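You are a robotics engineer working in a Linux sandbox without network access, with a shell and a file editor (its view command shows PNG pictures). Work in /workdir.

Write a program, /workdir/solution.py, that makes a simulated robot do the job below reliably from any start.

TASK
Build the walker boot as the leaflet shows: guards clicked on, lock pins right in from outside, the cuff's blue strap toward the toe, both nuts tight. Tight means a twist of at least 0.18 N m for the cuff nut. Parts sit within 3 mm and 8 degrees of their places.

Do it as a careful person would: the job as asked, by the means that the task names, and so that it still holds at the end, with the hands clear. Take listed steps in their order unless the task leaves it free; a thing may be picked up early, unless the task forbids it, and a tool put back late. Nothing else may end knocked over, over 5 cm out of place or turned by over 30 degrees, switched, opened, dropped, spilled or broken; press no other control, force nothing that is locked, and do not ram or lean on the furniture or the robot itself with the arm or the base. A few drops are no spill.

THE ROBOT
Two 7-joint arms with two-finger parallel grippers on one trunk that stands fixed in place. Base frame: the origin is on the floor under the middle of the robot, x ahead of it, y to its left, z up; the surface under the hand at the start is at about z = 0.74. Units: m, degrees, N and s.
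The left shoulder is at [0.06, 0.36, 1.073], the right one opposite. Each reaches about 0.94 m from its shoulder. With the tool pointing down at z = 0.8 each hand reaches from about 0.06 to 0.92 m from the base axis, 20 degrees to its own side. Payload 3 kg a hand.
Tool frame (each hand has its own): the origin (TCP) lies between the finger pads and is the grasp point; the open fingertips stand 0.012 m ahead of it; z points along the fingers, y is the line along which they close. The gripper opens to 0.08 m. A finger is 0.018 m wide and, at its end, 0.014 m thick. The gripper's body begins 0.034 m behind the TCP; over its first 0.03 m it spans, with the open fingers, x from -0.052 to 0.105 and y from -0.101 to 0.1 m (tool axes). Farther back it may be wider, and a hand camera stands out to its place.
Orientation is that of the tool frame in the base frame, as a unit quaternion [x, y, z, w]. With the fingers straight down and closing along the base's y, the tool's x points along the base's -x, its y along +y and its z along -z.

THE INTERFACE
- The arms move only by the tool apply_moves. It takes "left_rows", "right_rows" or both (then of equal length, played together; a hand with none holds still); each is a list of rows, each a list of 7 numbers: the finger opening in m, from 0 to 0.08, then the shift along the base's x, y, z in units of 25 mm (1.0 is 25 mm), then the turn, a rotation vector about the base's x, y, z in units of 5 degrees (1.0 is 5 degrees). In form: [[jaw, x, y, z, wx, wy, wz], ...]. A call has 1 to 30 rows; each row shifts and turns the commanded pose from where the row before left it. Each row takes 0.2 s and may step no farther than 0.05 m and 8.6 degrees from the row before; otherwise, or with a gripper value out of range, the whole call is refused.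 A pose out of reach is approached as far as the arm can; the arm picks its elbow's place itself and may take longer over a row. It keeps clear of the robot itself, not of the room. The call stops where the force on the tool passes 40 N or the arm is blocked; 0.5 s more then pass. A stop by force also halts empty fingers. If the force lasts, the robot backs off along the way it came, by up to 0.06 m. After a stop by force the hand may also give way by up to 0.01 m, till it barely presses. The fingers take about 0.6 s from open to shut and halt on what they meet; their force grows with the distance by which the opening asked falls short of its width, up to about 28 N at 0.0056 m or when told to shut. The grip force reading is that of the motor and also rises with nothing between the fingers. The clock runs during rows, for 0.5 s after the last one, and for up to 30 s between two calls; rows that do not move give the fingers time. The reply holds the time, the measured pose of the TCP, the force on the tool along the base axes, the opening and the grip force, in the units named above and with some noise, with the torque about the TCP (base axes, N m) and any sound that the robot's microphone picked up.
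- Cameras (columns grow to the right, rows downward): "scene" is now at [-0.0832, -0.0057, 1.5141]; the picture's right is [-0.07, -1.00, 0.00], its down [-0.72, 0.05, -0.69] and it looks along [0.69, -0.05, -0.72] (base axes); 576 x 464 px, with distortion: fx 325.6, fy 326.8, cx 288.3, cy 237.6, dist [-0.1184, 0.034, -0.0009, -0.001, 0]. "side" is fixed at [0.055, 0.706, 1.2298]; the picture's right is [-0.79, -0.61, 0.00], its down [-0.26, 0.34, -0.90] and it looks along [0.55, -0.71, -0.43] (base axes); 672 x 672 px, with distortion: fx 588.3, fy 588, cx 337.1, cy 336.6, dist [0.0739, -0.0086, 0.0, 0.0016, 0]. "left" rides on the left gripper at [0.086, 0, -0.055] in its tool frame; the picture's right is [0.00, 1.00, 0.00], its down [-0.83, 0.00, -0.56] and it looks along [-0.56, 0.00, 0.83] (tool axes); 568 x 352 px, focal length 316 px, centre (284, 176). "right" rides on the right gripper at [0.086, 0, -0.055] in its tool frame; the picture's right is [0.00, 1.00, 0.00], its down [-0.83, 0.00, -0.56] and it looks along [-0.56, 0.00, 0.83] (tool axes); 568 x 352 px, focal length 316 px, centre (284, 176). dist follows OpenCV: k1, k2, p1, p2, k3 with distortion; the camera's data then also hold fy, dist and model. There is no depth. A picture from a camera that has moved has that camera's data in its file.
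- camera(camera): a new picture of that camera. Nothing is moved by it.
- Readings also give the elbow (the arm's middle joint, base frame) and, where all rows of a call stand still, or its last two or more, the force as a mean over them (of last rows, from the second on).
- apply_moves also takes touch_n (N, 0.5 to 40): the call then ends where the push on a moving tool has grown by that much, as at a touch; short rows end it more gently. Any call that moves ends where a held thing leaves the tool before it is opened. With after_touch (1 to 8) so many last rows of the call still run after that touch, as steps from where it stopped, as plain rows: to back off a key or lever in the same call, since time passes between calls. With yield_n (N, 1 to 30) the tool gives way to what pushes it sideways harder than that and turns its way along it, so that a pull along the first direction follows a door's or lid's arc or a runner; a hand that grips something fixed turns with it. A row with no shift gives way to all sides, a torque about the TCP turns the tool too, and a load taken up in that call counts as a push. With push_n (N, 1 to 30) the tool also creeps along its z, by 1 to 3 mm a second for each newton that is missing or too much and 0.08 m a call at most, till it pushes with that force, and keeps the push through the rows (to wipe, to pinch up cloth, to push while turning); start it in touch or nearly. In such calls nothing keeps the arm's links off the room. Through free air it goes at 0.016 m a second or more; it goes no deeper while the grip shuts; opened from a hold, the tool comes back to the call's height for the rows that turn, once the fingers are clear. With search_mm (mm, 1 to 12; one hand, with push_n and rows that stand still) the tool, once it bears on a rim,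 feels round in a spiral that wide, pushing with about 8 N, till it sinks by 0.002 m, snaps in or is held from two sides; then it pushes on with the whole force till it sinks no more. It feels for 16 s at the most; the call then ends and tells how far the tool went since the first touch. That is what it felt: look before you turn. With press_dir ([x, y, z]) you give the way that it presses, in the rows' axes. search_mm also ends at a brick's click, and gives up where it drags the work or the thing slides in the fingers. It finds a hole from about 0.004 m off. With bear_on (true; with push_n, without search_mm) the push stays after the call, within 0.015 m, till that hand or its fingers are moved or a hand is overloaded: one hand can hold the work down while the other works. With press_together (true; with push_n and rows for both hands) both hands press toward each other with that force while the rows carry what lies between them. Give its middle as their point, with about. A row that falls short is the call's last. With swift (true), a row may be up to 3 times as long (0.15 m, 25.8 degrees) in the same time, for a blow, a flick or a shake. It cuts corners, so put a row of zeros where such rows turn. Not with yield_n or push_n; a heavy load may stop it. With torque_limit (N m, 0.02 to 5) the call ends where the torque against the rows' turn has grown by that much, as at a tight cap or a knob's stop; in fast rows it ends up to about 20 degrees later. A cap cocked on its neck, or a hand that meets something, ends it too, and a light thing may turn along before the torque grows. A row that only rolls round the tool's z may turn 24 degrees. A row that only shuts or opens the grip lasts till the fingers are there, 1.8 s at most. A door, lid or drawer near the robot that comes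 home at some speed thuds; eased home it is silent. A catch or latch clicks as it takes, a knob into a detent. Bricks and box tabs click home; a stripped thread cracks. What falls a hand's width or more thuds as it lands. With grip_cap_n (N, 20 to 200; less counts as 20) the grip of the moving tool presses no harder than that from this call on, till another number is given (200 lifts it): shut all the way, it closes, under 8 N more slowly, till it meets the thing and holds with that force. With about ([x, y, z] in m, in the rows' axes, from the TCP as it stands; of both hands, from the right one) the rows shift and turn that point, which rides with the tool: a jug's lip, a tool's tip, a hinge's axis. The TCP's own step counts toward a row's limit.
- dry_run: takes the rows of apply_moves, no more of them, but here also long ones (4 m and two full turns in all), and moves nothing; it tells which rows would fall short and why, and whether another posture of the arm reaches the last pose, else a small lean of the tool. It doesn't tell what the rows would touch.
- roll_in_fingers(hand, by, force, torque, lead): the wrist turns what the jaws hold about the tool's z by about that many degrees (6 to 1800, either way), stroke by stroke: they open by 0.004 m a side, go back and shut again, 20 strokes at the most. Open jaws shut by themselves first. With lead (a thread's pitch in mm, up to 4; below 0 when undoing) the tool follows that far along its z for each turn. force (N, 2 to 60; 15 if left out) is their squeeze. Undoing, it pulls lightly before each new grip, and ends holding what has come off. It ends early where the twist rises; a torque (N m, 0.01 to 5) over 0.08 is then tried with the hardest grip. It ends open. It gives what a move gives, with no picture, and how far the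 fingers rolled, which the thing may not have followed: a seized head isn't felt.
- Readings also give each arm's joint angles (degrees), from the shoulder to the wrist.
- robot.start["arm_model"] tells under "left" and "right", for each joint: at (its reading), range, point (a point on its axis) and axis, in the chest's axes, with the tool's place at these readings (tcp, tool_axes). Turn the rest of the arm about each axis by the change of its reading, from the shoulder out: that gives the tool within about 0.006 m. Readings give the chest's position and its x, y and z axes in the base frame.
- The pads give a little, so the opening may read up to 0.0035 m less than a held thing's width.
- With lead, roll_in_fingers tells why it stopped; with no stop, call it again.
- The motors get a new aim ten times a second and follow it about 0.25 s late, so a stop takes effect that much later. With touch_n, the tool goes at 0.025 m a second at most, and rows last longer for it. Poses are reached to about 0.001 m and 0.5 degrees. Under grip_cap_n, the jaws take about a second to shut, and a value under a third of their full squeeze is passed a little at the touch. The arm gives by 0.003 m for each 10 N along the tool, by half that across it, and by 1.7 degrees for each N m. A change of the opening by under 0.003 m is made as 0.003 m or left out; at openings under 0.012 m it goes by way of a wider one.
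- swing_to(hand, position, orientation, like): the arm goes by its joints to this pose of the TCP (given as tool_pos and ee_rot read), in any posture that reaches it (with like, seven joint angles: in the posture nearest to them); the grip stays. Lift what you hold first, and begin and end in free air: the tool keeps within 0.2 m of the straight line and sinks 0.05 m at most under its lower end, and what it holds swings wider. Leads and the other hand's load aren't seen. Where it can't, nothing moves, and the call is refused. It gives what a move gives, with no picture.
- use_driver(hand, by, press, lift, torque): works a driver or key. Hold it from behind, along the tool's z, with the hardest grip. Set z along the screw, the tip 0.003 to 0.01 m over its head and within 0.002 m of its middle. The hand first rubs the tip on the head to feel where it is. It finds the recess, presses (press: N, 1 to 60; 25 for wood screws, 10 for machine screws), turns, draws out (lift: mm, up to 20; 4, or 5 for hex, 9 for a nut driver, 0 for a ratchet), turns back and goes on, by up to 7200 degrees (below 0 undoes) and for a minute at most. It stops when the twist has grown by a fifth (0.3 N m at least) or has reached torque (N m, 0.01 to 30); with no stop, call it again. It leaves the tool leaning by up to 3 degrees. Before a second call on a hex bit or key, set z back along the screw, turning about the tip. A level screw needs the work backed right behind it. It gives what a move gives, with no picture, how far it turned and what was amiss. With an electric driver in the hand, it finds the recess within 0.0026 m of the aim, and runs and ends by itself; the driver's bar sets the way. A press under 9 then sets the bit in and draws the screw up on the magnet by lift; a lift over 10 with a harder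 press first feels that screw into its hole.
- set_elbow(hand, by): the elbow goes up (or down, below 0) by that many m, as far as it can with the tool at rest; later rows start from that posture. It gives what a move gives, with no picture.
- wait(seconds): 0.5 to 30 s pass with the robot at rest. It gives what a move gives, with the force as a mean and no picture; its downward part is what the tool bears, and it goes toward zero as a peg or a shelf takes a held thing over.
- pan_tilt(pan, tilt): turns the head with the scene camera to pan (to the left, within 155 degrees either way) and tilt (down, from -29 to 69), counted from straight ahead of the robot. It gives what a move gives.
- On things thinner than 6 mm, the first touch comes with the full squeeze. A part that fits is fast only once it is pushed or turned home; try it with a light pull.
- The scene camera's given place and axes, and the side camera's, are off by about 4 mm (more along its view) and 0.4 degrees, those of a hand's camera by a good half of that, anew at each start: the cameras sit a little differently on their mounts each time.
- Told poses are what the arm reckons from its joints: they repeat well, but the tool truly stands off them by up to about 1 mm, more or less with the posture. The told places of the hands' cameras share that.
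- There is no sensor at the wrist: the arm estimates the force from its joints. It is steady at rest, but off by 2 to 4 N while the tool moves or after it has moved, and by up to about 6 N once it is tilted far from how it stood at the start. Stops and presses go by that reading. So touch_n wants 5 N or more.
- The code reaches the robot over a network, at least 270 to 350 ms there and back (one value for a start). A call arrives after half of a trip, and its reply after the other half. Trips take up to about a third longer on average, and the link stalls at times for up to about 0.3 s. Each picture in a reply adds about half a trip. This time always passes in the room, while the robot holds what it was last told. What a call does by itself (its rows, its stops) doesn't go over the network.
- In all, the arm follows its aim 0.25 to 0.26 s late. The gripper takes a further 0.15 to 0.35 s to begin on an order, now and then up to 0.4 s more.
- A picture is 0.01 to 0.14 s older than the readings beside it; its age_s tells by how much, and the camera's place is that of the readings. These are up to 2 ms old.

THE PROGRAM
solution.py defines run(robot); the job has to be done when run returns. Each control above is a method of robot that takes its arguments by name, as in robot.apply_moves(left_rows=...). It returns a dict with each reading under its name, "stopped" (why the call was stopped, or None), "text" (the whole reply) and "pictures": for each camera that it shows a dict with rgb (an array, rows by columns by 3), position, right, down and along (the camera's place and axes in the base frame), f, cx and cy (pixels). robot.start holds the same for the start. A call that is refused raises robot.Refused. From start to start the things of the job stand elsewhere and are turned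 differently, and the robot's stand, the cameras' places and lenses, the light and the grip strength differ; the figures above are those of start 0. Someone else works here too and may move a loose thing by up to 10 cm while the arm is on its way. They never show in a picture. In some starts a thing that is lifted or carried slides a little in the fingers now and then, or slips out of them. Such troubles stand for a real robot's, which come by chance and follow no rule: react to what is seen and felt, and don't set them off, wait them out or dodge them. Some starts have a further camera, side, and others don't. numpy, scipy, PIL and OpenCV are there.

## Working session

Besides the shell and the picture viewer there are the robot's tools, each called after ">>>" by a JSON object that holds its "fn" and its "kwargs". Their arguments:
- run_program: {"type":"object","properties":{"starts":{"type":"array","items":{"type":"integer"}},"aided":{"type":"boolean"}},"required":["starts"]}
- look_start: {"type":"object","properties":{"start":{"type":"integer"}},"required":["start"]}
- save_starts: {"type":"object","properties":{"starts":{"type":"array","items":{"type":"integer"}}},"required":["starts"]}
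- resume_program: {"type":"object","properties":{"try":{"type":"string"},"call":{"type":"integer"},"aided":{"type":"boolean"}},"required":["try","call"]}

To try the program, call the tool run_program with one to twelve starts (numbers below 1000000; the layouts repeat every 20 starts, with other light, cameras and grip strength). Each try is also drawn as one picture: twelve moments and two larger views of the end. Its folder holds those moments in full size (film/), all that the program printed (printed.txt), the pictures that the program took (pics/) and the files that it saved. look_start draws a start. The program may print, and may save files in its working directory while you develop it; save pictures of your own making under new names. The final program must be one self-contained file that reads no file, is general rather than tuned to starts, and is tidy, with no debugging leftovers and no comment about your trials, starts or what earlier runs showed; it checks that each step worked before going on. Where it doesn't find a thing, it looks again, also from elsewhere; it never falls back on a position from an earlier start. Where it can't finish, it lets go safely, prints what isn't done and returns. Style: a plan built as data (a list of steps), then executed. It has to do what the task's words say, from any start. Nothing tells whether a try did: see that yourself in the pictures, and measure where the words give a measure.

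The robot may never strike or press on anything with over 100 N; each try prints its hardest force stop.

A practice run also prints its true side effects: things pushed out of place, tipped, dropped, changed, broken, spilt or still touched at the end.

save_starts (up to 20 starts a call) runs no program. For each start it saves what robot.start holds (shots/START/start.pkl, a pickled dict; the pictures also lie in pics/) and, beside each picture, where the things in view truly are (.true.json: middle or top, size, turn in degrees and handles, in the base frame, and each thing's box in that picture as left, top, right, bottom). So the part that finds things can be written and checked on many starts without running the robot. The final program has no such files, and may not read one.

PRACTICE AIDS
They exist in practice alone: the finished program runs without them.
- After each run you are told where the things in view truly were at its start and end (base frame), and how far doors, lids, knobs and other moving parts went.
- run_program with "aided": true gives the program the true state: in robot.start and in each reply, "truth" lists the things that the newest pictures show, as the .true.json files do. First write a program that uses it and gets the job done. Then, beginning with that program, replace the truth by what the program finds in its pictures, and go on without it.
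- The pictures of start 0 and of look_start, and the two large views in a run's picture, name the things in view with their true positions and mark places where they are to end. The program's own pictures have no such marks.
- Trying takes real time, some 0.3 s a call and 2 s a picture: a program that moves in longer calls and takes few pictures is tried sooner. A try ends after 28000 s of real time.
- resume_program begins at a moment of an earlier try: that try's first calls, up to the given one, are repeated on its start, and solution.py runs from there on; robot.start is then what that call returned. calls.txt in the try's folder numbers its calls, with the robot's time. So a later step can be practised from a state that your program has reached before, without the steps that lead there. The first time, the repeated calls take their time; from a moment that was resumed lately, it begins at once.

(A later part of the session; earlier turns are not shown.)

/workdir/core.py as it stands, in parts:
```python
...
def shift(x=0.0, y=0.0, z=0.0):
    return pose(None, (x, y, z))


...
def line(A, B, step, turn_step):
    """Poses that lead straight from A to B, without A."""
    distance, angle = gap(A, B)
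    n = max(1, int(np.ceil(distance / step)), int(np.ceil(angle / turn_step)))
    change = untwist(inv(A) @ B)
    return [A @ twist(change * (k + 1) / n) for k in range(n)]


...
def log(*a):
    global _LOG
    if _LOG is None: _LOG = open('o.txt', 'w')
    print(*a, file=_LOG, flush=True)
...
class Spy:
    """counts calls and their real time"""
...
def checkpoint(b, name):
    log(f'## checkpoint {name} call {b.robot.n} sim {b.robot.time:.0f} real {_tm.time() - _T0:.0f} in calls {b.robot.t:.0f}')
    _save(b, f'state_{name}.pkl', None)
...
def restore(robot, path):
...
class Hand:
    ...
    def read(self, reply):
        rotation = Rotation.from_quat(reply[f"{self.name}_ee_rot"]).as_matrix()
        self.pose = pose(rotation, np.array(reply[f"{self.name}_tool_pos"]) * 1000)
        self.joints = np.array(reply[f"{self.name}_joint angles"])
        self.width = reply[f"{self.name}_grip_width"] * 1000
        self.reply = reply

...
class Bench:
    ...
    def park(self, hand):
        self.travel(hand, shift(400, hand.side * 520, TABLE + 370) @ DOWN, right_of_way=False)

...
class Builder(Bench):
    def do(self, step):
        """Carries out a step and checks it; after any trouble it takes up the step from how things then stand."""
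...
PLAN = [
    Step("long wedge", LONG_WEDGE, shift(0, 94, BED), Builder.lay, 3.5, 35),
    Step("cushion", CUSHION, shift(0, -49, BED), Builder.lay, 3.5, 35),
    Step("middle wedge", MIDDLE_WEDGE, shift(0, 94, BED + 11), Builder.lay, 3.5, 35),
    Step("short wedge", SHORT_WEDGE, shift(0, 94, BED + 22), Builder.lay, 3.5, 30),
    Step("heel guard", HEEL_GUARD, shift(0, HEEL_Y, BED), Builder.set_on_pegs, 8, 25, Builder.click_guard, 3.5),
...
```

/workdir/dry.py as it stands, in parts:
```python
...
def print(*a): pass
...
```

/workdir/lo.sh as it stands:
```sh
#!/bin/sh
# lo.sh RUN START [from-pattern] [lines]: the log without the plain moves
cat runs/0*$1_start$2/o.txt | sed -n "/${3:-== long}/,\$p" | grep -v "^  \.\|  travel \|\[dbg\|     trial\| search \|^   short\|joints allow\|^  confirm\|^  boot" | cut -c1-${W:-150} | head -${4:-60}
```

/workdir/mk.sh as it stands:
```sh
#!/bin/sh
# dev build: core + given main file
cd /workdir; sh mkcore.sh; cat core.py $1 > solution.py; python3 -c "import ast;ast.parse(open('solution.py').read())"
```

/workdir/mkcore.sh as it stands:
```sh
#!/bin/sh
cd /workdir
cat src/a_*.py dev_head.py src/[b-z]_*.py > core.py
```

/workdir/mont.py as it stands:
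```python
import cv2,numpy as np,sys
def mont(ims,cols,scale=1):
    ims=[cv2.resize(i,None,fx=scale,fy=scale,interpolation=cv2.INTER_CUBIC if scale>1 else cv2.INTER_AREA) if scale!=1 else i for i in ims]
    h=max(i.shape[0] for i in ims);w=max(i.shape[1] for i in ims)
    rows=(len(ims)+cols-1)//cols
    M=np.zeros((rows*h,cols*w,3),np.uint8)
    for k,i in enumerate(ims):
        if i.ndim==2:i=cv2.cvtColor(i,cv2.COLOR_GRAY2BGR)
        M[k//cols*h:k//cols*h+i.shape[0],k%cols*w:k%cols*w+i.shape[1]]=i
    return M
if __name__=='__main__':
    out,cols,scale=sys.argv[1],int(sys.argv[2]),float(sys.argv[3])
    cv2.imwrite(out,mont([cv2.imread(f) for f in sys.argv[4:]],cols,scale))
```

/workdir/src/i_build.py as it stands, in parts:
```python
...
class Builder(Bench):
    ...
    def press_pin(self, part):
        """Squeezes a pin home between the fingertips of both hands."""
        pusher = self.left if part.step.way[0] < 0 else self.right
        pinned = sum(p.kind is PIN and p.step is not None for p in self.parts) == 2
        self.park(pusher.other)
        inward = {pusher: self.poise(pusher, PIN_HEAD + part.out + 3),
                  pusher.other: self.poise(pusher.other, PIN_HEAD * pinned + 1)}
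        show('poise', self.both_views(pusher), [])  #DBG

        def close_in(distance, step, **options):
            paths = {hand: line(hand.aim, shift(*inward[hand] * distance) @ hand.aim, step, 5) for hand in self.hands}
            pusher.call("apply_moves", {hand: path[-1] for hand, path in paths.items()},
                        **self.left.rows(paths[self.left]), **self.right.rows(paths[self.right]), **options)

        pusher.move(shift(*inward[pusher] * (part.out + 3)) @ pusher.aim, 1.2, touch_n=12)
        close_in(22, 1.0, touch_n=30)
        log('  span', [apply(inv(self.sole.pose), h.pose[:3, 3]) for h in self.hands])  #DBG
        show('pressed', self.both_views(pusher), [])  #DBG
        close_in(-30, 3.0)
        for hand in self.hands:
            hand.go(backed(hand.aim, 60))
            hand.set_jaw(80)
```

```bash
cd /workdir && cat src/b_shape.py src/d_vision.py
```

```text
# ---------------------------------------------------------------- shapes

def arc(cx, cy, radius, start, end, pieces):
    a = np.radians(np.linspace(start, end, pieces + 1))
    return np.column_stack([cx + radius * np.cos(a), cy + radius * np.sin(a)])


def circle(cx, cy, radius, pieces=24):
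    return arc(cx, cy, radius, 0, 360, pieces)[:-1]


def rectangle(cx, cy, width, length, corner=0.0, pieces=4):
    points = []
    for k, (sx, sy) in enumerate([(1, 1), (-1, 1), (-1, -1), (1, -1)]):
        x, y = cx + sx * (width / 2 - corner), cy + sy * (length / 2 - corner)
        points.append(arc(x, y, corner, 90 * k, 90 * k + 90, pieces) if corner else [[x, y]])
    return np.vstack(points)


def spread(length, step):
    """Evenly spread shares of a length, at most `step` apart."""
    n = max(1, int(np.ceil(length / step - 0.01)))
    return (np.arange(n) + 0.5) / n


ALONG_X = frame((0, 0, 0), Z, X)  # outline in (y, z), drawn out along x


@dataclass
class Prism:
    """An anticlockwise outline drawn out from `low` to `high`; a flat one is a mark on a face."""
    outline: np.ndarray
    low: float
    high: float
    colour: str = ""
    frame: np.ndarray = field(default_factory=pose)
    rims: str = "both"  # which of its rims show as edges: both, high or low

    def rim(self, step):
        """Points along the outline, with its direction and outward normal at each."""
        sides = np.roll(self.outline, -1, 0) - self.outline
        shares = [spread(length, step) for length in np.linalg.norm(sides, axis=1)]
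        side = np.repeat(np.arange(len(sides)), [len(s) for s in shares])
        along = np.column_stack([unit(sides[side]), np.zeros(len(side))])
        return self.outline[side] + sides[side] * np.concatenate(shares)[:, None], along, np.cross(along, Z)

    def edges(self, step):
        """Points on the edges: place, direction, the two faces' normals, and whether it is a crease."""
        xy, along, out = self.rim(step)
        rows = []
        for name, z, up in (("high", self.high, Z), ("low", self.low, -Z)):
            if self.rims in ("both", name):
                cap = np.tile(up, (len(xy), 1))
                rows.append((np.column_stack([xy, np.full(len(xy), z)]), along, cap,
                             out if self.high > self.low else cap, np.ones(len(xy), bool)))
        after = self.rim(np.inf)[2]
        before = np.roll(after, 1, 0)
        for share in spread(self.high - self.low, step) if self.high > self.low else ():
            z = np.full(len(after), self.low + (self.high - self.low) * share)
            rows.append((np.column_stack([self.outline, z]), np.tile(Z, (len(z), 1)), before, after,
                         (before * after).sum(1) < 0.75))
        p, t, n1, n2, crease = (np.concatenate(c) for c in zip(*rows))
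        R = self.frame[:3, :3].T
        return apply(self.frame, p), t @ R, n1 @ R, n2 @ R, crease

    def skin(self, step):
        """Points spread over the faces, and their normals."""
        lo, hi = self.outline.min(0), self.outline.max(0)
        axes = [lo[k] + (hi[k] - lo[k]) * spread(hi[k] - lo[k], step) for k in (0, 1)]
        xy = np.stack(np.meshgrid(*axes), -1).reshape(-1, 2)
        xy = xy[self.covers(xy)]
        rim, _, out = self.rim(step)
        layers = [(xy, self.high, np.tile(Z, (len(xy), 1))), (xy, self.low, np.tile(-Z, (len(xy), 1)))]
        layers += [(rim, self.low + (self.high - self.low) * s, out) for s in spread(self.high - self.low, step)]
        points = np.vstack([np.column_stack([p, np.full(len(p), z)]) for p, z, _ in layers])
        return apply(self.frame, points), np.vstack([n for _, _, n in layers]) @ self.frame[:3, :3].T

    def covers(self, xy):
        a, b = self.outline, np.roll(self.outline, -1, 0)
        x, y = xy[:, :1], xy[:, 1:2]
        straddles = (a[:, 1] > y) != (b[:, 1] > y)
        rise = np.where(a[:, 1] == b[:, 1], 1.0, b[:, 1] - a[:, 1])
        return (straddles & (x < a[:, 0] + (y - a[:, 1]) * (b[:, 0] - a[:, 0]) / rise)).sum(1) % 2 == 1

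    def hides(self, points, eye):
        """Which points this prism hides from the eye."""
        hidden = np.zeros(len(points), bool)
        if self.high <= self.low:
            return hidden
        back = inv(self.frame)
        p = apply(back, points)
        d = apply(back, eye) - p
        d[np.abs(d) < 1e-9] = 1e-9
        lo, hi = np.r_[self.outline.min(0), self.low], np.r_[self.outline.max(0), self.high]
        t0, t1 = (lo - p) / d, (hi - p) / d
        near = np.flatnonzero(np.maximum(np.minimum(t0, t1).max(1), 0) < np.minimum(np.maximum(t0, t1).min(1), 1))
        if not len(near):
            return hidden
        p, d = p[near], d[near]
        a, e = self.outline, np.roll(self.outline, -1, 0) - self.outline
        det = d[:, :1] * e[:, 1] - d[:, 1:2] * e[:, 0]
        det[np.abs(det) < 1e-12] = 1e-12
        wx, wy = a[:, 0] - p[:, :1], a[:, 1] - p[:, 1:2]
        t, s = (wx * e[:, 1] - wy * e[:, 0]) / det, (wx * d[:, 1:2] - wy * d[:, :1]) / det
        z = p[:, 2:] + t * d[:, 2:]
        hit = ((t > 0) & (t < 1) & (s >= 0) & (s <= 1) & (z > self.low) & (z < self.high)).any(1)
        for level in (self.low, self.high):
            t = (level - p[:, 2]) / d[:, 2]
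            hit |= (t > 0) & (t < 1) & self.covers(p[:, :2] + t[:, None] * d[:, :2])
        hidden[near] = hit
        return hidden


def mark(outline, level, facing=1, at=None):
    return Prism(outline, level, level, "", pose() if at is None else at, "high" if facing > 0 else "low")


class Shape:
    """A thing as a set of prisms, with points along its edges and over its faces."""

    def __init__(self, prisms, step=2.5):
        self.prisms = prisms
        columns = zip(*(p.edges(step) for p in prisms))
        self.points, self.tangents, self.normal1, self.normal2, self.crease = map(np.concatenate, columns)
        skins = [(*p.skin(2 * step), p.colour) for p in prisms if p.high > p.low]
        self.skin, self.skin_normal = (np.vstack([s[k] for s in skins]) for k in (0, 1))
        self.skin_colour = np.concatenate([np.full(len(s[0]), s[2]) for s in skins])
        self.cloud = np.vstack([self.points[self.crease], self.skin])
        self.middle = (self.points.min(0) + self.points.max(0)) / 2
        self.radius = np.linalg.norm(self.points - self.middle, axis=1).max()

    def hides(self, points, eye):
        hidden = np.zeros(len(points), bool)
        ray = unit(eye - points)
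        if len(points) and np.linalg.norm(np.cross(self.middle - points, ray), axis=1).min() < self.radius:
            for prism in self.prisms:
                hidden |= prism.hides(points, eye)
        return hidden

    def seen_from(self, eye):
        """Indices of the edge points that show from the eye."""
        ray = unit(eye - self.points)
        front1, front2 = (self.normal1 * ray).sum(1), (self.normal2 * ray).sum(1)
        shows = np.where(self.crease, np.maximum(front1, front2) > 0.12, (front1 > 0) != (front2 > 0))
        i = np.flatnonzero(shows)
        lifted = self.points[i] + 0.2 * unit(self.normal1[i] + self.normal2[i]) + 0.3 * ray[i]
        return i[~self.hides(lifted, eye)]

    def faces_seen_from(self, eye):
        """Indices of the face points that show from the eye."""
        i = np.flatnonzero((self.skin_normal * unit(eye - self.skin)).sum(1) > 0.3)
        return i[~self.hides(self.skin[i] + 0.3 * self.skin_normal[i], eye)]


# ---------------------------------------------------------------- seeing

COLOURS = {  # against the table's white: log(red / green), log(blue / green), their tolerance, and the range of green
    "grey": (0.0, 0.02, 0.15, 0, 9), "dark": (0.0, 0.02, 0.22, 0, 0.75), "wood": (0.22, -0.34, 0.16, 0, 9),
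    "blue": (-0.45, 0.48, 0.3, 0, 9), "green": (-0.48, -0.5, 0.27, 0, 9), "yellow": (0.17, -0.9, 0.3, 0, 9),
    "red": (1.1, 0.0, 0.5, 0, 9), "paper": (0.03, -0.04, 0.1, 0.75, 9), "ink": (0.0, 0.0, 0.5, 0, 0.75)}


def sample(image, uv, method=cv2.INTER_LINEAR):
    return cv2.remap(image, uv[..., 0].astype(np.float32), uv[..., 1].astype(np.float32), method)


def white_of(rgb):
    """The colour of the table in a picture that shows much of it."""
    pixels = cv2.resize(rgb, None, fx=0.25, fy=0.25, interpolation=cv2.INTER_AREA).reshape(-1, 3) + 1.0
    pixels = pixels[pixels.min(1) > np.percentile(pixels.min(1), 50)]
    tint = np.log(pixels[:, [0, 2]] / pixels[:, 1:2])
    crowd = (np.abs(tint[::8, None] - tint[None]).max(2) < 0.02).sum(1)
    return np.median(pixels[np.abs(tint - tint[::8][crowd.argmax()]).max(1) < 0.03], 0)


def camera_pose(picture):
    return frame(np.array(picture["position"]) * 1000, picture["down"], picture["along"])


class View:
    """A picture and its camera; `hands` are the shapes and poses of the hands in front of it."""

    def __init__(self, picture, white=None):
        rgb, self.f = picture["rgb"], picture["f"]
        self.centre = np.array([picture["cx"], picture["cy"]]) - 0.5
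        if "dist" in picture:
            lens = np.array([[self.f, 0, self.centre[0]], [0, picture["fy"], self.centre[1]], [0, 0, 1]])
            rgb = cv2.undistort(rgb, lens, np.array(picture["dist"]), None, lens * [[1] * 3, [1, self.f / picture["fy"], 1], [1] * 3])
        self.told = self.pose = camera_pose(picture)
        self.white = white_of(rgb) if white is None else white
        self.image = cv2.GaussianBlur(np.sqrt(rgb.astype(np.float32) * 128), (0, 0), 0.55)
        self.size = np.array(rgb.shape[1::-1])
        self.hands = []
        self.rgb = rgb
        self._likeness = {}

    def pixels(self, local):
        return self.f * local[..., :2] / np.maximum(local[..., 2:], 1.0) + self.centre

    def coarseness(self, local):
        """How many pixels count as one: close by, a shape's own errors outweigh the picture's."""
        return np.maximum(1, 0.6 * self.f / local[:, 2])

    def footprint(self, level):
        """Where the picture's corners lie on a level plane, as far as 2 m away."""
        corners = np.array([[0, 0], [1, 0], [0, 1], [1, 1]]) * self.size
        rays = unit(np.column_stack([(corners - self.centre) / self.f, np.ones(4)])) @ self.pose[:3, :3].T
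        drop = self.pose[2, 3] - level
        return self.pose[:2, 3] + rays[:, :2] * drop / np.maximum(-rays[:, 2:], drop / 2000)

    def shows(self, points, camera, blockers, border=2):
        """Which of these points lie in the picture with nothing in front of them."""
        local = apply(inv(camera), points)
        uv = self.pixels(local)
        ok = (local[:, 2] > 30) & (uv > border).all(1) & (uv < self.size - 1 - border).all(1)
        for shape, T in self.hands + blockers:
            back = inv(T)
            ok[ok] = ~shape.hides(apply(back, points[ok]), apply(back, camera[:3, 3]))
        return ok

    def free_of(self, solids):
        """A picture that is 0 where the solids show and 1 elsewhere."""
        free = np.ones(self.size[::-1], np.uint8)
        for shape, T in solids + self.hands:
            for prism in shape.prisms:
                M = inv(self.pose) @ T @ prism.frame
                rims = [apply(M, np.insert(prism.outline, 2, z, 1)) for z in (prism.low, prism.high)]
                if min(rim[:, 2].min() for rim in rims) > 5:
                    low, high = (self.pixels(rim).round().astype(np.int32) for rim in rims)
                    for polygon in (low, high, *np.stack([low, high, np.roll(high, 1, 0), np.roll(low, 1, 0)], 1)):
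                        cv2.fillPoly(free, [polygon], 0)
        return cv2.erode(free, np.ones((3, 3))).astype(np.float32)

    def likeness(self, colour):
        """For each pixel, how well it has that colour, from 0 to 1."""
        if colour not in self._likeness:
            rgb = (cv2.GaussianBlur(self.rgb.astype(np.float32), (0, 0), 0.8) + 6) / (self.white + 6).astype(np.float32)
            a, b, tolerance, low, high = COLOURS[colour]
            off = np.hypot(np.log(rgb[..., 0] / rgb[..., 1]) - a, np.log(rgb[..., 2] / rgb[..., 1]) - b)
            bright = np.clip(0.5 + 5 * np.minimum(rgb[..., 1] - (low or -1), high - rgb[..., 1]), 0, 1)
            like = np.clip(2 - 1.3 * off / tolerance, 0, 1) * bright
            self._likeness[colour] = like.astype(np.float32)
        return self._likeness[colour]

    def edges_near(self, shape, T, camera, blockers, reach):
        """Looks across each visible edge point of a shape for the picture's edge.

        Gives the points, the edge's normal in the picture, the pixel found and a weight (0 for none).
        """
        M = inv(camera) @ T
        i = shape.seen_from(inv(M)[:3, 3])
        i = i[self.shows(apply(T, shape.points[i]), camera, blockers)]
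        local = apply(M, shape.points[i])
        uv = self.pixels(local)
        along = self.pixels(local + shape.tangents[i] @ M[:3, :3].T) - uv
        keep = np.linalg.norm(along, axis=1) > 0.2 * self.f / local[:, 2]
        i, uv, along = i[keep], uv[keep], unit(along[keep])
        normal = along[:, ::-1] * [1, -1]
        if not len(i):
            return shape.points[i], normal, uv, np.zeros(0)
        reach = round(reach * np.median(self.coarseness(local)))
        steps = np.arange(-reach - 1, reach + 1.01, 0.5)
        line = uv[:, None] + normal[:, None] * steps[None, :, None]
        lines = [sample(self.image, line + side * along[:, None], cv2.INTER_CUBIC) for side in (-1.2, 0, 1.2)]
        mean = sum(lines) / 3
        slope = np.linalg.norm(mean[:, 2:] - mean[:, :-2], axis=2)
        skew = np.linalg.norm(lines[2] - lines[0], axis=2)[:, 2:-2] / 2.4
        inside = ((line > 1) & (line < self.size - 2)).all(2)[:, 2:-2]
        top = slope[:, 1:-1]
        peak = (top >= slope[:, :-2]) & (top > slope[:, 2:]) & (top > 2.5) & (skew < 0.5 * top) & inside
        merit = peak * np.sqrt(np.minimum(top, 30)) * np.exp(-0.5 * (steps[2:-2] / (0.8 * reach)) ** 2)
        row, j = np.arange(len(i)), merit.argmax(1)
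        a, b, c = slope[row, j], slope[row, j + 1], slope[row, j + 2]
        offset = steps[j + 2] + np.clip(0.25 * (a - c) / np.minimum(a - 2 * b + c, -1e-6), -0.5, 0.5)
        return shape.points[i], normal, uv + normal * offset[:, None], peak[row, j] * np.clip(b / 12, 0, 1)


@dataclass(eq=False)
class Slack:
    """The freedom of a pose in a fit: a shift and a turn about `pivot`, each likely within its sigma."""
    sigma: tuple
    pivot: np.ndarray = field(default_factory=pose)
    value: np.ndarray = field(default_factory=lambda: np.zeros(6))

    def motion(self):
        return self.pivot @ twist(self.value) @ inv(self.pivot)


@dataclass(eq=False)
class Match:
    """A shape being fitted to pictures, and how many of its edge points each picture should show and does show."""
    shape: Shape
    guess: np.ndarray
    slack: Slack
    tally: dict = field(default_factory=dict)

    @classmethod
    def free(cls, shape, guess, sigma):
        return cls(shape, guess, Slack(sigma, shift(*apply(guess, shape.middle))))

    def share(self, *views):
        due, found = np.sum([self.tally[view] for view in views or self.tally], 0)
        return float(found / (due + 5))

    @property
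    def pose(self):
        return self.slack.motion() @ self.guess


def fit(matches, views, blockers=(), reaches=(6, 4, 3, 2, 2), cameras=None):
    """Moves the matches, and the cameras that have a slack, till the shapes' edges lie on the pictures' edges."""
    cameras = cameras or {}
    slacks = list(dict.fromkeys([m.slack for m in matches] + list(cameras.values())))
    columns = {s: slice(6 * k, 6 * k + 6) for k, s in enumerate(slacks)}
    firmness = 1 / np.concatenate([s.sigma for s in slacks]) ** 2
    for reach in reaches:
        slopes, misses, weights, owners = [], [], [], []
        for view in views:
            camera = view.pose @ cameras[view].motion() if view in cameras else view.pose
            for m in matches:
                others = list(blockers) + [(o.shape, o.pose) for o in matches if o is not m]
                points, normal, found, weight = view.edges_near(m.shape, m.pose, camera, others, reach)
                world = apply(m.pose, points)
                local = apply(inv(camera), world)
                normal = normal / view.coarseness(local)[:, None]
                pull = view.f / local[:, 2:] * np.column_stack([normal, -(normal * local[:, :2]).sum(1) / local[:, 2]])
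                J = np.zeros((len(points), len(firmness)))
                pivot = m.slack.pivot
                turned = pull @ camera[:3, :3].T @ pivot[:3, :3]
                arm = apply(inv(pivot), world) - m.slack.value[:3]
                J[:, columns[m.slack]] = np.hstack([turned, np.radians(np.cross(arm, turned))])
                if view in cameras:
                    J[:, columns[cameras[view]]] = -np.hstack([pull, np.radians(np.cross(local, pull))])
                slopes.append(J)
                misses.append(((view.pixels(local) - found) * normal).sum(1))
                weights.append(weight)
                owners.append((m, view))
        J, miss, weight = np.vstack(slopes), np.concatenate(misses), np.concatenate(weights)
        value, step = np.concatenate([s.value for s in slacks]), np.zeros(len(firmness))
        for width in np.linspace(reach, max(0.7, reach / 3), 6):
            w = weight / (1 + ((miss + J @ step) / width) ** 2) ** 2
            step = -np.linalg.solve(J.T @ (J * w[:, None]) + np.diag(firmness), J.T @ (w * miss) + firmness * value)
        for s in slacks:
            s.value = s.value + step[columns[s]]
    hit = (weight > 0) & (np.abs(miss + J @ step) < 0.9)
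    for (m, view), hits in zip(owners, np.split(hit, np.cumsum([len(w) for w in weights]))):
        m.tally[view] = len(hits), int(hits.sum())


def colour_share(shape, T, views, blockers=()):
    """How much of a shape's visible faces have their colour in the pictures (the worst colour counts half)."""
    found = {}
    for view in views:
        i = shape.faces_seen_from(apply(inv(T), view.pose[:3, 3]))
        i = i[view.shows(apply(T, shape.skin[i]), view.pose, list(blockers))]
        for colour in set(shape.skin_colour[i]):
            uv = view.pixels(apply(inv(view.pose) @ T, shape.skin[i[shape.skin_colour[i] == colour]]))
            found.setdefault(colour, []).extend(sample(view.likeness(colour), uv[None])[0])
    if not found:
        return 0.0
    vivid = [np.mean(v) for colour, v in found.items() if colour not in ("grey", "dark") and len(v) > 5]
    overall = np.mean(np.concatenate(list(found.values())))
    return float((overall + min(vivid + [overall])) / 2)


def search(shape, rest, view, area, yaws, keep, known):
    """The likeliest poses of a shape that lies as `rest` does, anywhere in `area` (x0, x1, y0, y1).

    The picture is redrawn from above at the heights of the shape's edges, and the
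    shape's outline and colours are slid over it at each yaw.
    """
    cell = float(np.clip(shape.radius / 28, 1.3, 4.0))
    pad = int(shape.radius / cell) + 2
    xs, ys = (np.arange(lo - pad * cell, hi + pad * cell, cell) for lo, hi in (area[:2], area[2:]))
    rest = shift(*-apply(rest, shape.middle)[:2]) @ rest
    eye = apply(inv(rest), [0, 0, rest[2, 3] + 2000])
    edge = shape.seen_from(eye)
    edge = edge[np.abs(shape.tangents[edge] @ rest[2, :3]) < 0.6]
    edge = edge[np.linspace(0, len(edge) - 1, 90).astype(int)]
    face = shape.faces_seen_from(eye)
    groups = [face[shape.skin_colour[face] == colour] for colour in sorted(set(shape.skin_colour[face]))]
    face = np.concatenate([group[np.linspace(0, len(group) - 1, 36 // len(groups)).astype(int)] for group in groups])
    points = apply(rest, np.vstack([shape.points[edge], shape.skin[face]]))
    directions = shape.tangents[edge] @ rest[:3, :3].T
    slant = np.degrees(np.arctan2(directions[:, 1], directions[:, 0])) + 90
    top = points[:, 2].max()
    levels = top - np.round((top - points[:, 2]) / 6) * 6
    free = view.free_of(known)
    layers = {}

    def layer(level, kind):
        if level not in layers:
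            to_camera = inv(view.pose).astype(np.float32)
            local = xs[:, None, None] * to_camera[:3, 0] + ys[:, None] * to_camera[:3, 1] + apply(to_camera, level * Z)
            uv = view.pixels(local)
            image = cv2.GaussianBlur(sample(view.image, uv), (0, 0), 0.7)
            gx, gy = cv2.Sobel(image, -1, 0, 1) / 8, cv2.Sobel(image, -1, 1, 0) / 8
            a, b = (gx * gx - gy * gy).sum(2), 2 * (gx * gy).sum(2)
            size = np.hypot(a, b) + 1e-6
            inside = cv2.erode(sample(free, uv), np.ones((3, 3)))
            strength = inside * size / (size + 16)
            layers[level] = {"uv": uv, "inside": inside, "a": a / size, "b": b / size, "strength": strength}
        maps = layers[level]
        if kind not in maps:
            if isinstance(kind, str):
                maps[kind] = sample(view.likeness(kind), maps["uv"]) * maps["inside"] * np.float32(0.4 / len(face))
            else:
                twice = np.radians(kind * 30.0)
                agree = np.maximum(0, maps["a"] * float(np.cos(twice)) + maps["b"] * float(np.sin(twice))) ** 2
                near = cv2.dilate(agree * maps["strength"], np.ones((3, 3)))
                maps[kind] = cv2.GaussianBlur(near, (0, 0), 0.8) * np.float32(0.6 / len(edge))
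        return maps[kind]

    nx, ny = len(xs) - 2 * pad, len(ys) - 2 * pad
    peaks = []
    for yaw in yaws:
        offsets = pad + np.round(apply(turn(Z, yaw), points)[:, :2] / cell).astype(int)
        kinds = [*(np.round((slant + yaw) / 15).astype(int) % 12), *shape.skin_colour[face]]
        score = np.zeros((nx, ny), np.float32)
        for (i, j), level, kind in zip(offsets, levels, kinds):
            score += layer(level, kind)[i:i + nx, j:j + ny]
        i, j = np.nonzero((score >= cv2.dilate(score, np.ones((9, 9)))) & (score > 0.4))
        peaks += [(score[i[k], j[k]], xs[i[k] + pad], ys[j[k] + pad], yaw) for k in np.argsort(-score[i, j])[:keep]]
    best = []
    for peak in sorted(peaks, reverse=True):
        if len(best) < keep and all(np.hypot(peak[1] - b[1], peak[2] - b[2]) > 8 * cell or abs(wrap(peak[3] - b[3])) > 25
                                    for b in best):
            best.append(peak)
    return [(float(score), shift(x, y) @ turn(Z, yaw) @ rest) for score, x, y, yaw in best]
```

```bash
cd /workdir && cat > m6.py <<'EOF'


def run(robot):
    robot = Spy(robot)
    b = restore(robot, STATE)
    for h in b.hands: h.read(robot.start)
    k = -1
    try:
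        for k, step in list(enumerate(PLAN))[FIRST:LAST]:
            checkpoint(b, k)
            log('==', step.name)
            b.do(step)
        checkpoint(b, k + 1)
    except Exception as e:
        import traceback
        log(traceback.format_exc()); print('END at', k, repr(e)[:100])
        checkpoint(b, 'end')
        return
    for h in b.hands: b.park(h)
STATE, FIRST, LAST = '/workdir/runs/031_start33/state_8.pkl', 8, 12
EOF
sh mk.sh m6.py; sed -n 372,378p runs/031_start33/calls.txt | cut -c1-200
```

```text
372 692.9 s apply_moves
373 694.6 s apply_moves
374 695.0 s camera
375 695.4 s camera
376 704.8 s apply_moves
377 706.6 s apply_moves
378 708.2 s swing_to
```

>>> {"fn": "resume_program", "kwargs": {"try": "031_start33", "call": 375}}

```text
start 33: the program ran to its end; ended at 1339 s after 282 calls; force stops 0; side effects: none; picture: runs/032_start33/film.png
truly, at the start (base frame, m): boot sole middle [0.624, 0.069, 0.773], turned -73.0 degrees; long heel wedge middle [0.538, -0.295, 0.755], turned -90.0 degrees; middle heel wedge middle [0.517, -0.391, 0.755], turned 130.0 degrees; short heel wedge middle [0.548, -0.205, 0.753], turned -90.0 degrees; forefoot cushion middle [0.68, -0.203, 0.753], turned -90.0 degrees; calf cuff middle [0.727, 0.444, 0.77], turned -108.0 degrees; boot upright middle [0.518, 0.426, 0.764], turned -51.0 degrees; lock pin middle [0.483, 0.291, 0.757], turned -104.0 degrees; boot upright middle [0.584, 0.41, 0.764], turned -51.0 degrees; lock pin middle [0.549, 0.274, 0.757], turned -104.0 degrees; toe guard middle [0.718, -0.343, 0.761], turned -90.0 degrees; heel guard middle [0.641, -0.343, 0.768], turned -90.0 degrees; cuff nut middle [0.635, 0.282, 0.757], turned 166.0 degrees; cuff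 nut middle [0.688, 0.268, 0.757], turned 166.0 degrees; boot left board middle [0.61, 0.366, 0.75], turned -104.0 degrees; boot leaflet middle [0.915, -0.061, 0.873], turned -92.0 degrees
truly, at the end (base frame, m): boot sole middle [0.627, 0.068, 0.773], turned -73.0 degrees; long heel wedge middle [0.701, 0.091, 0.775], turned -73.0 degrees; middle heel wedge middle [0.708, 0.093, 0.786], turned -73.0 degrees; short heel wedge middle [0.711, 0.094, 0.795], turned -73.0 degrees; forefoot cushion middle [0.579, 0.053, 0.773], turned -73.0 degrees; calf cuff middle [0.727, 0.444, 0.77], turned -108.0 degrees; boot upright middle [0.717, 0.038, 0.857], turned -73.0 degrees; lock pin middle [0.719, 0.03, 0.79], turned 107.0 degrees; boot upright middle [0.684, 0.144, 0.857], turned -73.0 degrees; lock pin middle [0.682, 0.151, 0.79], turned -73.0 degrees; toe guard middle [0.514, 0.033, 0.781], turned -73.0 degrees; heel guard middle [0.746, 0.104, 0.788], turned -73.0 degrees; cuff nut middle [0.635, 0.282, 0.757], turned 166.0 degrees; cuff nut middle [0.688, 0.268, 0.757], turned 166.0 degrees; boot left board middle [0.61, 0.366, 0.75], turned -104.0 degrees
right lock pin: give rows for one hand, or as many for the one as for the other
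right lock pin: give rows for one hand, or as many for the one as for the other
right lock pin: give rows for one hand, or as many for the one as for the other
right lock pin: give rows for one hand, or as many for the one as for the other
right lock pin: give rows for one hand, or as many for the one as for the other
right lock pin: give rows for one hand, or as many for the one as for the other
right lock pin: give rows for one hand, or as many for the one as for the other
right lock pin: give rows for one hand, or as many for the one as for the other
END at 9 Hopeless('the right lock pin would not go on')
```

```bash
cd /workdir && W=200 sh lo.sh 32 33 "== left lock" 50; ls runs/032_start33/dbg | wc -l; grep "\[dbg" runs/032_start33/o.txt | head -24 | tr -d '\n'
```

```text
== left lock pin
  choose lock pin: left grip 4 twin [-30.   0.   0.] cost 1.97 q [ -3.  17.   1. 131.  35.  44.  46.] [12. 43. -7. 94. 43. 69. 95.]
  measure held [0.86, 0.69] [121, 92] [ 0.41 -0.11  0.56  0.07 -0.44 -0.09] n 1
  measure held [0.79, 0.49] [47, 36] [ 0.33 -0.02 -0.12  0.02  1.15 -0.02] n 15
  inspect lock pin off [-8.47  0.13 -0.76 -0.2  -1.6  -0.99] share [0.47, 0.79, 0.79] [(112, 94), (97, 75)] colour 0.89
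  poise left 34 1.19 18
  poise right 43 1.42 8
   785 left apply [22, 22] {'touch_n': 30} [677.6 184.7 792.5] off [0. 0. 0.] F [-3.3, 1.3, 0.0] w 0.0 TOUCH 20 
   785 right apply [22, 22] {'touch_n': 30} [721.5  12.  795.3] off [0. 0. 0.] F [1.6, -2.4, -0.9] w 0.0 TOUCH 20 
  span [array([-94.71,  85.3 ,  52.19]), array([83.21, 75.39, 54.85])]
  inspect lock pin off [-1.23  0.77  0.85  3.85 -1.33  0.5 ] share [0.77, 0.77, 0.35] [(136, 109), (0, 0)] colour 0.91
## checkpoint 9 call 428 sim 796 real 966 in calls 145
== right lock pin
  choose lock pin: left grip 4 twin [-30.   0.   0.] cost 1.98 q [ -3.  10.  -1. 142.  37.  43.  41.] [ 40.  65.  -4.  55. -37.  70. -13.]
  measure held [0.88, 0.0] [120, 0] [ 0.32 -0.16  0.77  0.12  0.58 -0.16] n 15
  measure held [0.88, 0.0] [52, 0] [ 0.26  0.01 -0.08 -0.02  0.24  0.04] n 15
  inspect lock pin off [ 9.32 -0.04 -0.69 -0.56  1.67 -1.48] share [0.47, 0.21, 0.74] [(112, 87), (0, 0)] colour 0.90
  poise right 24 0.76 11
  poise left 34 1.2 17
!! TROUBLE give rows for one hand, or as many for the one as for the other
  poise right 24 0.76 11
  poise left 34 1.2 17
!! TROUBLE give rows for one hand, or as many for the one as for the other
  poise right 24 0.76 11
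  poise left 34 1.2 17
!! TROUBLE give rows for one hand, or as many for the one as for the other
  poise right 24 0.76 11
  poise left 34 1.2 17
!! TROUBLE give rows for one hand, or as many for the one as for the other
  poise right 24 0.76 11
  poise left 34 1.2 17
!! TROUBLE give rows for one hand, or as many for the one as for the other
  poise right 24 0.76 11
  poise left 34 1.2 17
!! TROUBLE give rows for one hand, or as many for the one as for the other
  poise right 24 0.76 11
  poise left 34 1.2 17
!! TROUBLE give rows for one hand, or as many for the one as for the other
  poise right 24 0.76 11
  poise left 34 1.2 17
!! TROUBLE give rows for one hand, or as many for the one as for the other
Traceback (most recent call last):
  File "solution.py", line 1801, in run
    b.do(step)
    ~~~~^^^^^^
  File "solution.py", line 1440, in do
    raise Hopeless(f"the {step.name} would not go on")
<run_path>.Hopeless: the right lock pin would not go on

## checkpoint end call 657 sim 1338 real 1755 in calls 924
36
   [dbg 0 pick]   [dbg 1 measure]   [dbg 2 measure]   [dbg 3 measure]   [dbg 4 measure]   [dbg 5 inspect]   [dbg 6 inspect]   [dbg 7 poise]   [dbg 8 poise]   [dbg 9 pressed]   [dbg 10 pressed]   [dbg 11 inspect]   [dbg 12 inspect]   [dbg 13 pick]   [dbg 14 measure]   [dbg 15 measure]   [dbg 16 measure]   [dbg 17 measure]   [dbg 18 inspect]   [dbg 19 inspect]   [dbg 20 poise]   [dbg 21 poise]   [dbg 22 poise]   [dbg 23 poise]
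```

```bash
cd /workdir && python3 mont.py v/a.png 2 0.6 runs/032_start33/dbg/00[789].jpg runs/032_start33/dbg/01[012].jpg; sed -n '/poise left 34 1.19/,/checkpoint 9/p' runs/032_start33/o.txt | grep -v dbg | cut -c1-170 | tail -22
```

```text
  .762 left apply [2]  [662.8 214.6 793.8] off [0.3 0.2 0.3] F [-3.9, 0.5, 1.0] w 0.0  
  .764 left apply [5]  [668.6 195.4 793.4] off [ 0.1  0.1 -0.1] F [-3.5, 0.8, -0.1] w 0.0  
  poise right 43 1.42 8
  travel right h 145 to [727.  -6. 795.]
  .771 right apply [28]  [725.8 -33.9 885.9] off [-0.4  0.   0.9] F [-0.8, -1.4, 0.8] w 0.0  
  .772 right apply [1]  [726.3  -5.  886.1] off [-0.7  0.7  1.1] F [-1.0, 1.1, -0.2] w 0.0  
  .773 right swing []  [727.2  -5.6 885. ] off [0.2 0.1 0. ] F [0.6, -0.4, -1.0] w 0.0  
  .775 right apply [3]  [727.2  -5.7 795.7] off [ 0.2 -0.   0.6] F [0.1, 0.5, -0.6] w 0.0  
  .776 right apply [5]  [721.   13.5 795.4] off [0.  0.1 0.3] F [0.2, -0.5, -1.2] w 0.0  
  .780 left apply [10] {'touch_n': 12} [671.2 184.7 793.9] off [-0.8  0.4  0.4] F [-3.0, 1.3, -0.5] w 0.0  
   785 left apply [22, 22] {'touch_n': 30} [677.6 184.7 792.5] off [0. 0. 0.] F [-3.3, 1.3, 0.0] w 0.0 TOUCH 20 
   785 right apply [22, 22] {'touch_n': 30} [721.5  12.  795.3] off [0. 0. 0.] F [1.6, -2.4, -0.9] w 0.0 TOUCH 20 
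  span [array([-94.71,  85.3 ,  52.19]), array([83.21, 75.39, 54.85])]
  .789 left apply [10, 10]  [668.3 213.4 792.4] off [-0.3  0.1 -0.1] F [-5.0, -3.0, -0.1] w 0.0  
  .789 right apply [10, 10]  [730.5 -16.9 795.6] off [ 0.  -0.3  0.3] F [-0.4, 1.4, -1.3] w 0.0  
  .790 left apply [3]  [678.6 256.3 832.6] off [-0.9 -0.1 -0.2] F [-3.6, -1.9, -1.3] w 0.0  
  .793 left apply [4]  [678.9 256.4 832.7] off [-0.6  0.  -0.1] F [-3.7, -2.0, -1.2] w 79.8  
  .794 right apply [3]  [715.3 -54.  838.8] off [-0.5  0.5 -0.6] F [0.8, -1.0, -0.5] w 0.0  
  .796 right apply [4]  [715.5 -54.5 838.8] off [-0.3  0.  -0.6] F [0.5, -0.7, -0.4] w 80.0  
  boot [0.77, 0.9] [279, 211] [ 1.47 -1.35 -0.46]
  inspect lock pin off [-1.23  0.77  0.85  3.85 -1.33  0.5 ] share [0.77, 0.77, 0.35] [(136, 109), (0, 0)] colour 0.91
## checkpoint 9 call 428 sim 796 real 966 in calls 145
```

View /workdir/v/a.png

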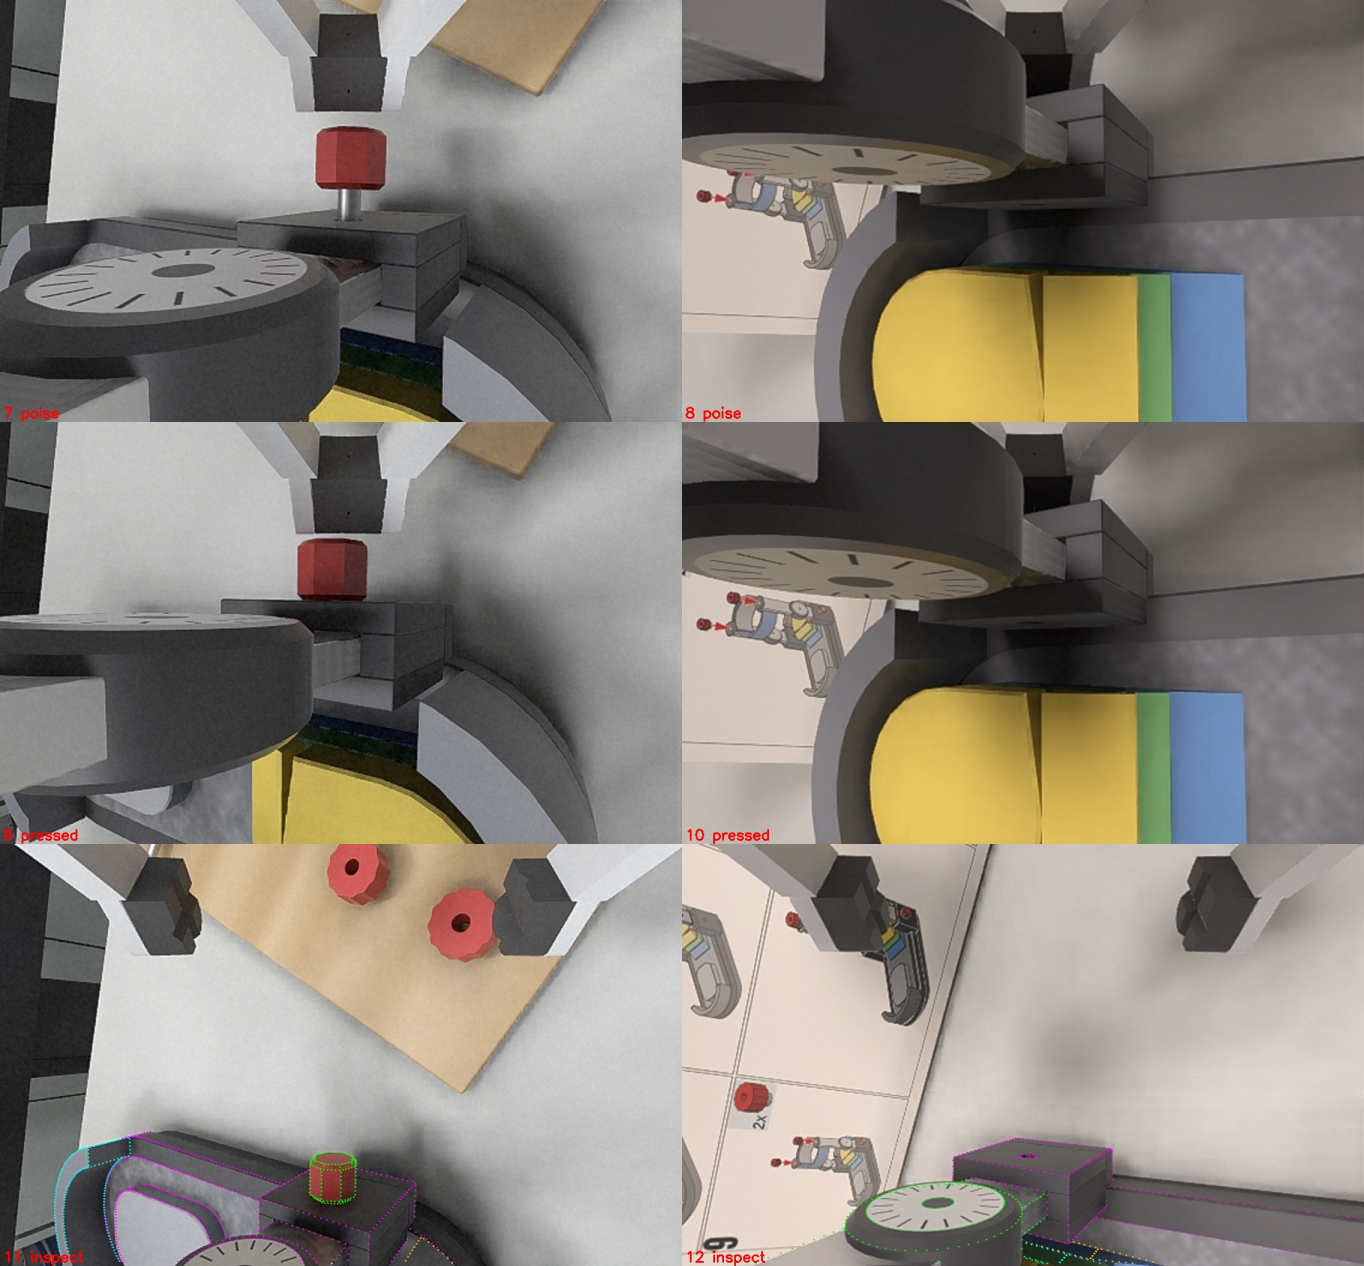

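```bash
cd /workdir && grep -v "^  \.\|dbg" runs/029_start0/o.txt | sed 's/array//g' | cut -c1-170 | head -24; sed -n '/poise left 34 1.2 17/,/TROUBLE/p' runs/032_start33/o.txt | grep "touch_n" | head -8 | cut -c1-170
```

```text
   left rows 2 {} -> [722.4 110.8 880.5] off [-1.5 -1.4  0.3] F [ 2.2 -1.6 -3.1] w 80.0  
  back [ inf  inf  inf  inf 1.65  inf] [np.float64(162.0), np.float64(151.0), np.float64(180.0), np.float64(161.0), np.float64(197.0), np.float64(172.0)]
  travel right h 205 rows 7 to [ 733. -134.  793.]
   right rows 7 {} -> [ 733.1 -133.8  944.9] off [-0.1  0.1 -0.1] F [ 0.6  0.2 -3.6] w 0.0  
   right swing -> [ 733.3 -134.   944.8] q [   4.   41.    6.   82.   44.   71. -117.] dq 0  
   right rows 7 {} -> [ 733.5 -134.1  792.4] off [ 0.3 -0.2 -0.3] F [-0.9  2.8 -2.7] w 0.0  
   right rows 6 {} -> [ 727.7 -116.   792.9] off [ 0.  -1.4  0.2] F [ 2.6 -1.8 -3.8] w 0.0  
  back [ inf  inf  inf 1.44  inf  inf] [np.float64(119.0), np.float64(148.0), np.float64(136.0), np.float64(163.0), np.float64(153.0), np.float64(177.0)]
  travel left h 205 rows 45 to [673.  75. 795.]
   left rows 30 {} -> [690.1  86.5 944.9] off [-1.3 -1.6 -0.1] F [ 3.5 -1.6  0.2] w 0.0  
   left rows 15 {} -> [672.4  73.6 945.4] off [-0.9 -1.1  0.4] F [ 2.3 -1.8 -0.2] w 0.0  
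   left swing -> [673.2  74.8 944.7] q [ 17.  24.   6. 111.  50.  33. -92.] dq 0  
   left rows 6 {} -> [673.8  74.2 795.5] off [ 0.5 -0.5  0.3] F [ 1.5 -2.2 -0.1] w 0.0  
   left rows 6 {} -> [679.2  55.7 795.2] off [0.4 0.2 0. ] F [ 1.7 -0.1 -1.8] w 0.0  
0 [(([ 1.8, -0.3, -1.5]), ([-0.27,  0.25,  0.11])), (([ 3.8, -3. , -4.1]), ([ 0.47, -1.52,  0.12]))]  None
1 [(([ 1.7, -0.8, -1.7]), ([-0.6 , -0.1 , -0.09])), (([ 2.8, -4.1, -2.4]), ([ 0.9 , -2.47,  0.22]))]  None
2 [(([ 0.5, -1.1, -1.2]), ([ 0.07, -0.04, -0.09])), (([ 3.8, -3.7, -1.7]), ([ 1.23, -2.62,  0.22]))]  None
3 [(([ 0.9, -1.2, -1.3]), ([-0.36,  0.11,  0.01])), (([ 2.3, -4.7, -1.4]), ([ 1.57, -1.78,  0.42]))]  None
4 [(([ 1.3, -1.2, -1.5]), ([-0.69, -0.13,  0.01])), (([ 2.9, -4.9, -2.4]), ([ 1.6 , -2.43,  0.52]))]  None
5 [(([ 0.4, -1.2, -1.2]), ([-0.23, -0.08,  0.11])), (([ 1.9, -4.1, -1.6]), ([ 1.83, -2.38,  0.72]))]  None
6 [(([ 0.8, -1.2, -0.6]), ([-0.56,  0.07,  0.01])), (([ 1.7, -4.6, -2.8]), ([ 1.56, -2.44,  0.62]))]  None
7 [(([-0.5,  1. , -0.9]), ([ 0.41,  1.63, -0.09])), (([ 2.6, -8.2, -2.6]), ([ 1.19, -2.79, -0.08]))]  None
8 [(([-1.5,  3.1, -0.6]), ([-0.12,  2.68, -0.29])), (([ 3.8, -8.8, -4. ]), ([ 1.52, -3.94, -0.08]))]  None
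9 [(([-2. ,  4.9, -0.9]), ([-0.25,  3.93, -0.49])), (([  3.7, -10.4,  -4.1]), ([ 2.05, -5.  , -0.08]))]  None
  .889 right apply [11] {'touch_n': 12} [726.6  -2.6 793.8] off [-0.1 -0.5 -0.4] F [1.4, -2.7, -2.0] w 0.0  
  .949 right apply [11] {'touch_n': 12} [727.5  -2.3 794. ] off [ 0.8 -0.2 -0.2] F [0.1, -1.2, -2.9] w 0.0  
  .1008 right apply [11] {'touch_n': 12} [727.2  -2.3 794.1] off [ 0.5 -0.2 -0.1] F [0.9, -0.4, -0.5] w 0.0  
  .1069 right apply [11] {'touch_n': 12} [726.9  -2.3 794.2] off [ 0.2 -0.2  0. ] F [-0.1, -0.6, -0.1] w 0.0  
  .1128 right apply [11] {'touch_n': 12} [726.7  -2.5 793.6] off [-0.  -0.4 -0.6] F [0.0, -1.6, 0.5] w 0.0  
  .1187 right apply [11] {'touch_n': 12} [726.8  -2.6 793.8] off [ 0.1 -0.5 -0.4] F [0.3, -1.1, -0.8] w 0.0  
  .1248 right apply [11] {'touch_n': 12} [726.6  -2.4 793.6] off [-0.1 -0.3 -0.6] F [1.1, 0.0, 0.0] w 0.0  
  .1309 right apply [11] {'touch_n': 12} [727.1  -2.2 794.1] off [ 0.4 -0.1 -0.1] F [0.3, -0.7, -0.6] w 0.0  
```

```bash
cd /workdir && python3 - <<'EOF'
p='src/i_build.py'; s=open(p).read()
s=s.replace("""            paths = {hand: line(hand.aim, shift(*inward[hand] * distance) @ hand.aim, step, 5) for hand in self.hands}
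""","""            paths = {hand: [shift(*inward[hand] * distance * (k + 1) / rows) @ hand.aim for k in range(rows)]
                     for hand in self.hands}
""").replace("def close_in(distance, step, **options):","def close_in(distance, rows, **options):").replace("close_in(22, 1.0, touch_n=30)","close_in(30, 25, touch_n=32)").replace("close_in(-30, 3.0)","close_in(-20, 6)")
open(p,'w').write(s)
EOF
sed -i "s#^STATE.*#STATE, FIRST, LAST = '/workdir/runs/032_start33/state_9.pkl', 9, 12#" m6.py; sh mk.sh m6.py
```

```text
(no output)
```

>>> {"fn": "resume_program", "kwargs": {"try": "032_start33", "call": 428}}

```text
start 33: the program ran to its end; ended at 1337 s after 133 calls; force stops 0; side effects: none; picture: runs/033_start33/film.png
truly, at the start (base frame, m): boot sole middle [0.624, 0.069, 0.773], turned -73.0 degrees; long heel wedge middle [0.538, -0.295, 0.755], turned -90.0 degrees; middle heel wedge middle [0.517, -0.391, 0.755], turned 130.0 degrees; short heel wedge middle [0.548, -0.205, 0.753], turned -90.0 degrees; forefoot cushion middle [0.68, -0.203, 0.753], turned -90.0 degrees; calf cuff middle [0.727, 0.444, 0.77], turned -108.0 degrees; boot upright middle [0.518, 0.426, 0.764], turned -51.0 degrees; lock pin middle [0.483, 0.291, 0.757], turned -104.0 degrees; boot upright middle [0.584, 0.41, 0.764], turned -51.0 degrees; lock pin middle [0.549, 0.274, 0.757], turned -104.0 degrees; toe guard middle [0.718, -0.343, 0.761], turned -90.0 degrees; heel guard middle [0.641, -0.343, 0.768], turned -90.0 degrees; cuff nut middle [0.635, 0.282, 0.757], turned 166.0 degrees; cuff nut middle [0.688, 0.268, 0.757], turned 166.0 degrees; boot left board middle [0.61, 0.366, 0.75], turned -104.0 degrees; boot leaflet middle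 [0.915, -0.061, 0.873], turned -92.0 degrees
truly, at the end (base frame, m): boot sole middle [0.627, 0.068, 0.773], turned -73.0 degrees; long heel wedge middle [0.701, 0.091, 0.775], turned -73.0 degrees; middle heel wedge middle [0.708, 0.093, 0.786], turned -73.0 degrees; short heel wedge middle [0.711, 0.093, 0.795], turned -73.0 degrees; forefoot cushion middle [0.579, 0.054, 0.773], turned -73.0 degrees; calf cuff middle [0.701, 0.09, 0.91], turned -72.0 degrees; boot upright middle [0.717, 0.037, 0.857], turned -73.0 degrees; lock pin middle [0.719, 0.029, 0.79], turned 107.0 degrees; boot upright middle [0.684, 0.144, 0.857], turned -73.0 degrees; lock pin middle [0.682, 0.151, 0.79], turned -73.0 degrees; toe guard middle [0.514, 0.034, 0.781], turned -73.0 degrees; heel guard middle [0.746, 0.104, 0.788], turned -73.0 degrees; cuff nut middle [0.717, 0.037, 0.942], turned -33.0 degrees; cuff nut middle [0.688, 0.268, 0.757], turned 166.0 degrees; boot left board middle [0.61, 0.366, 0.75], turned -104.0 degrees
```

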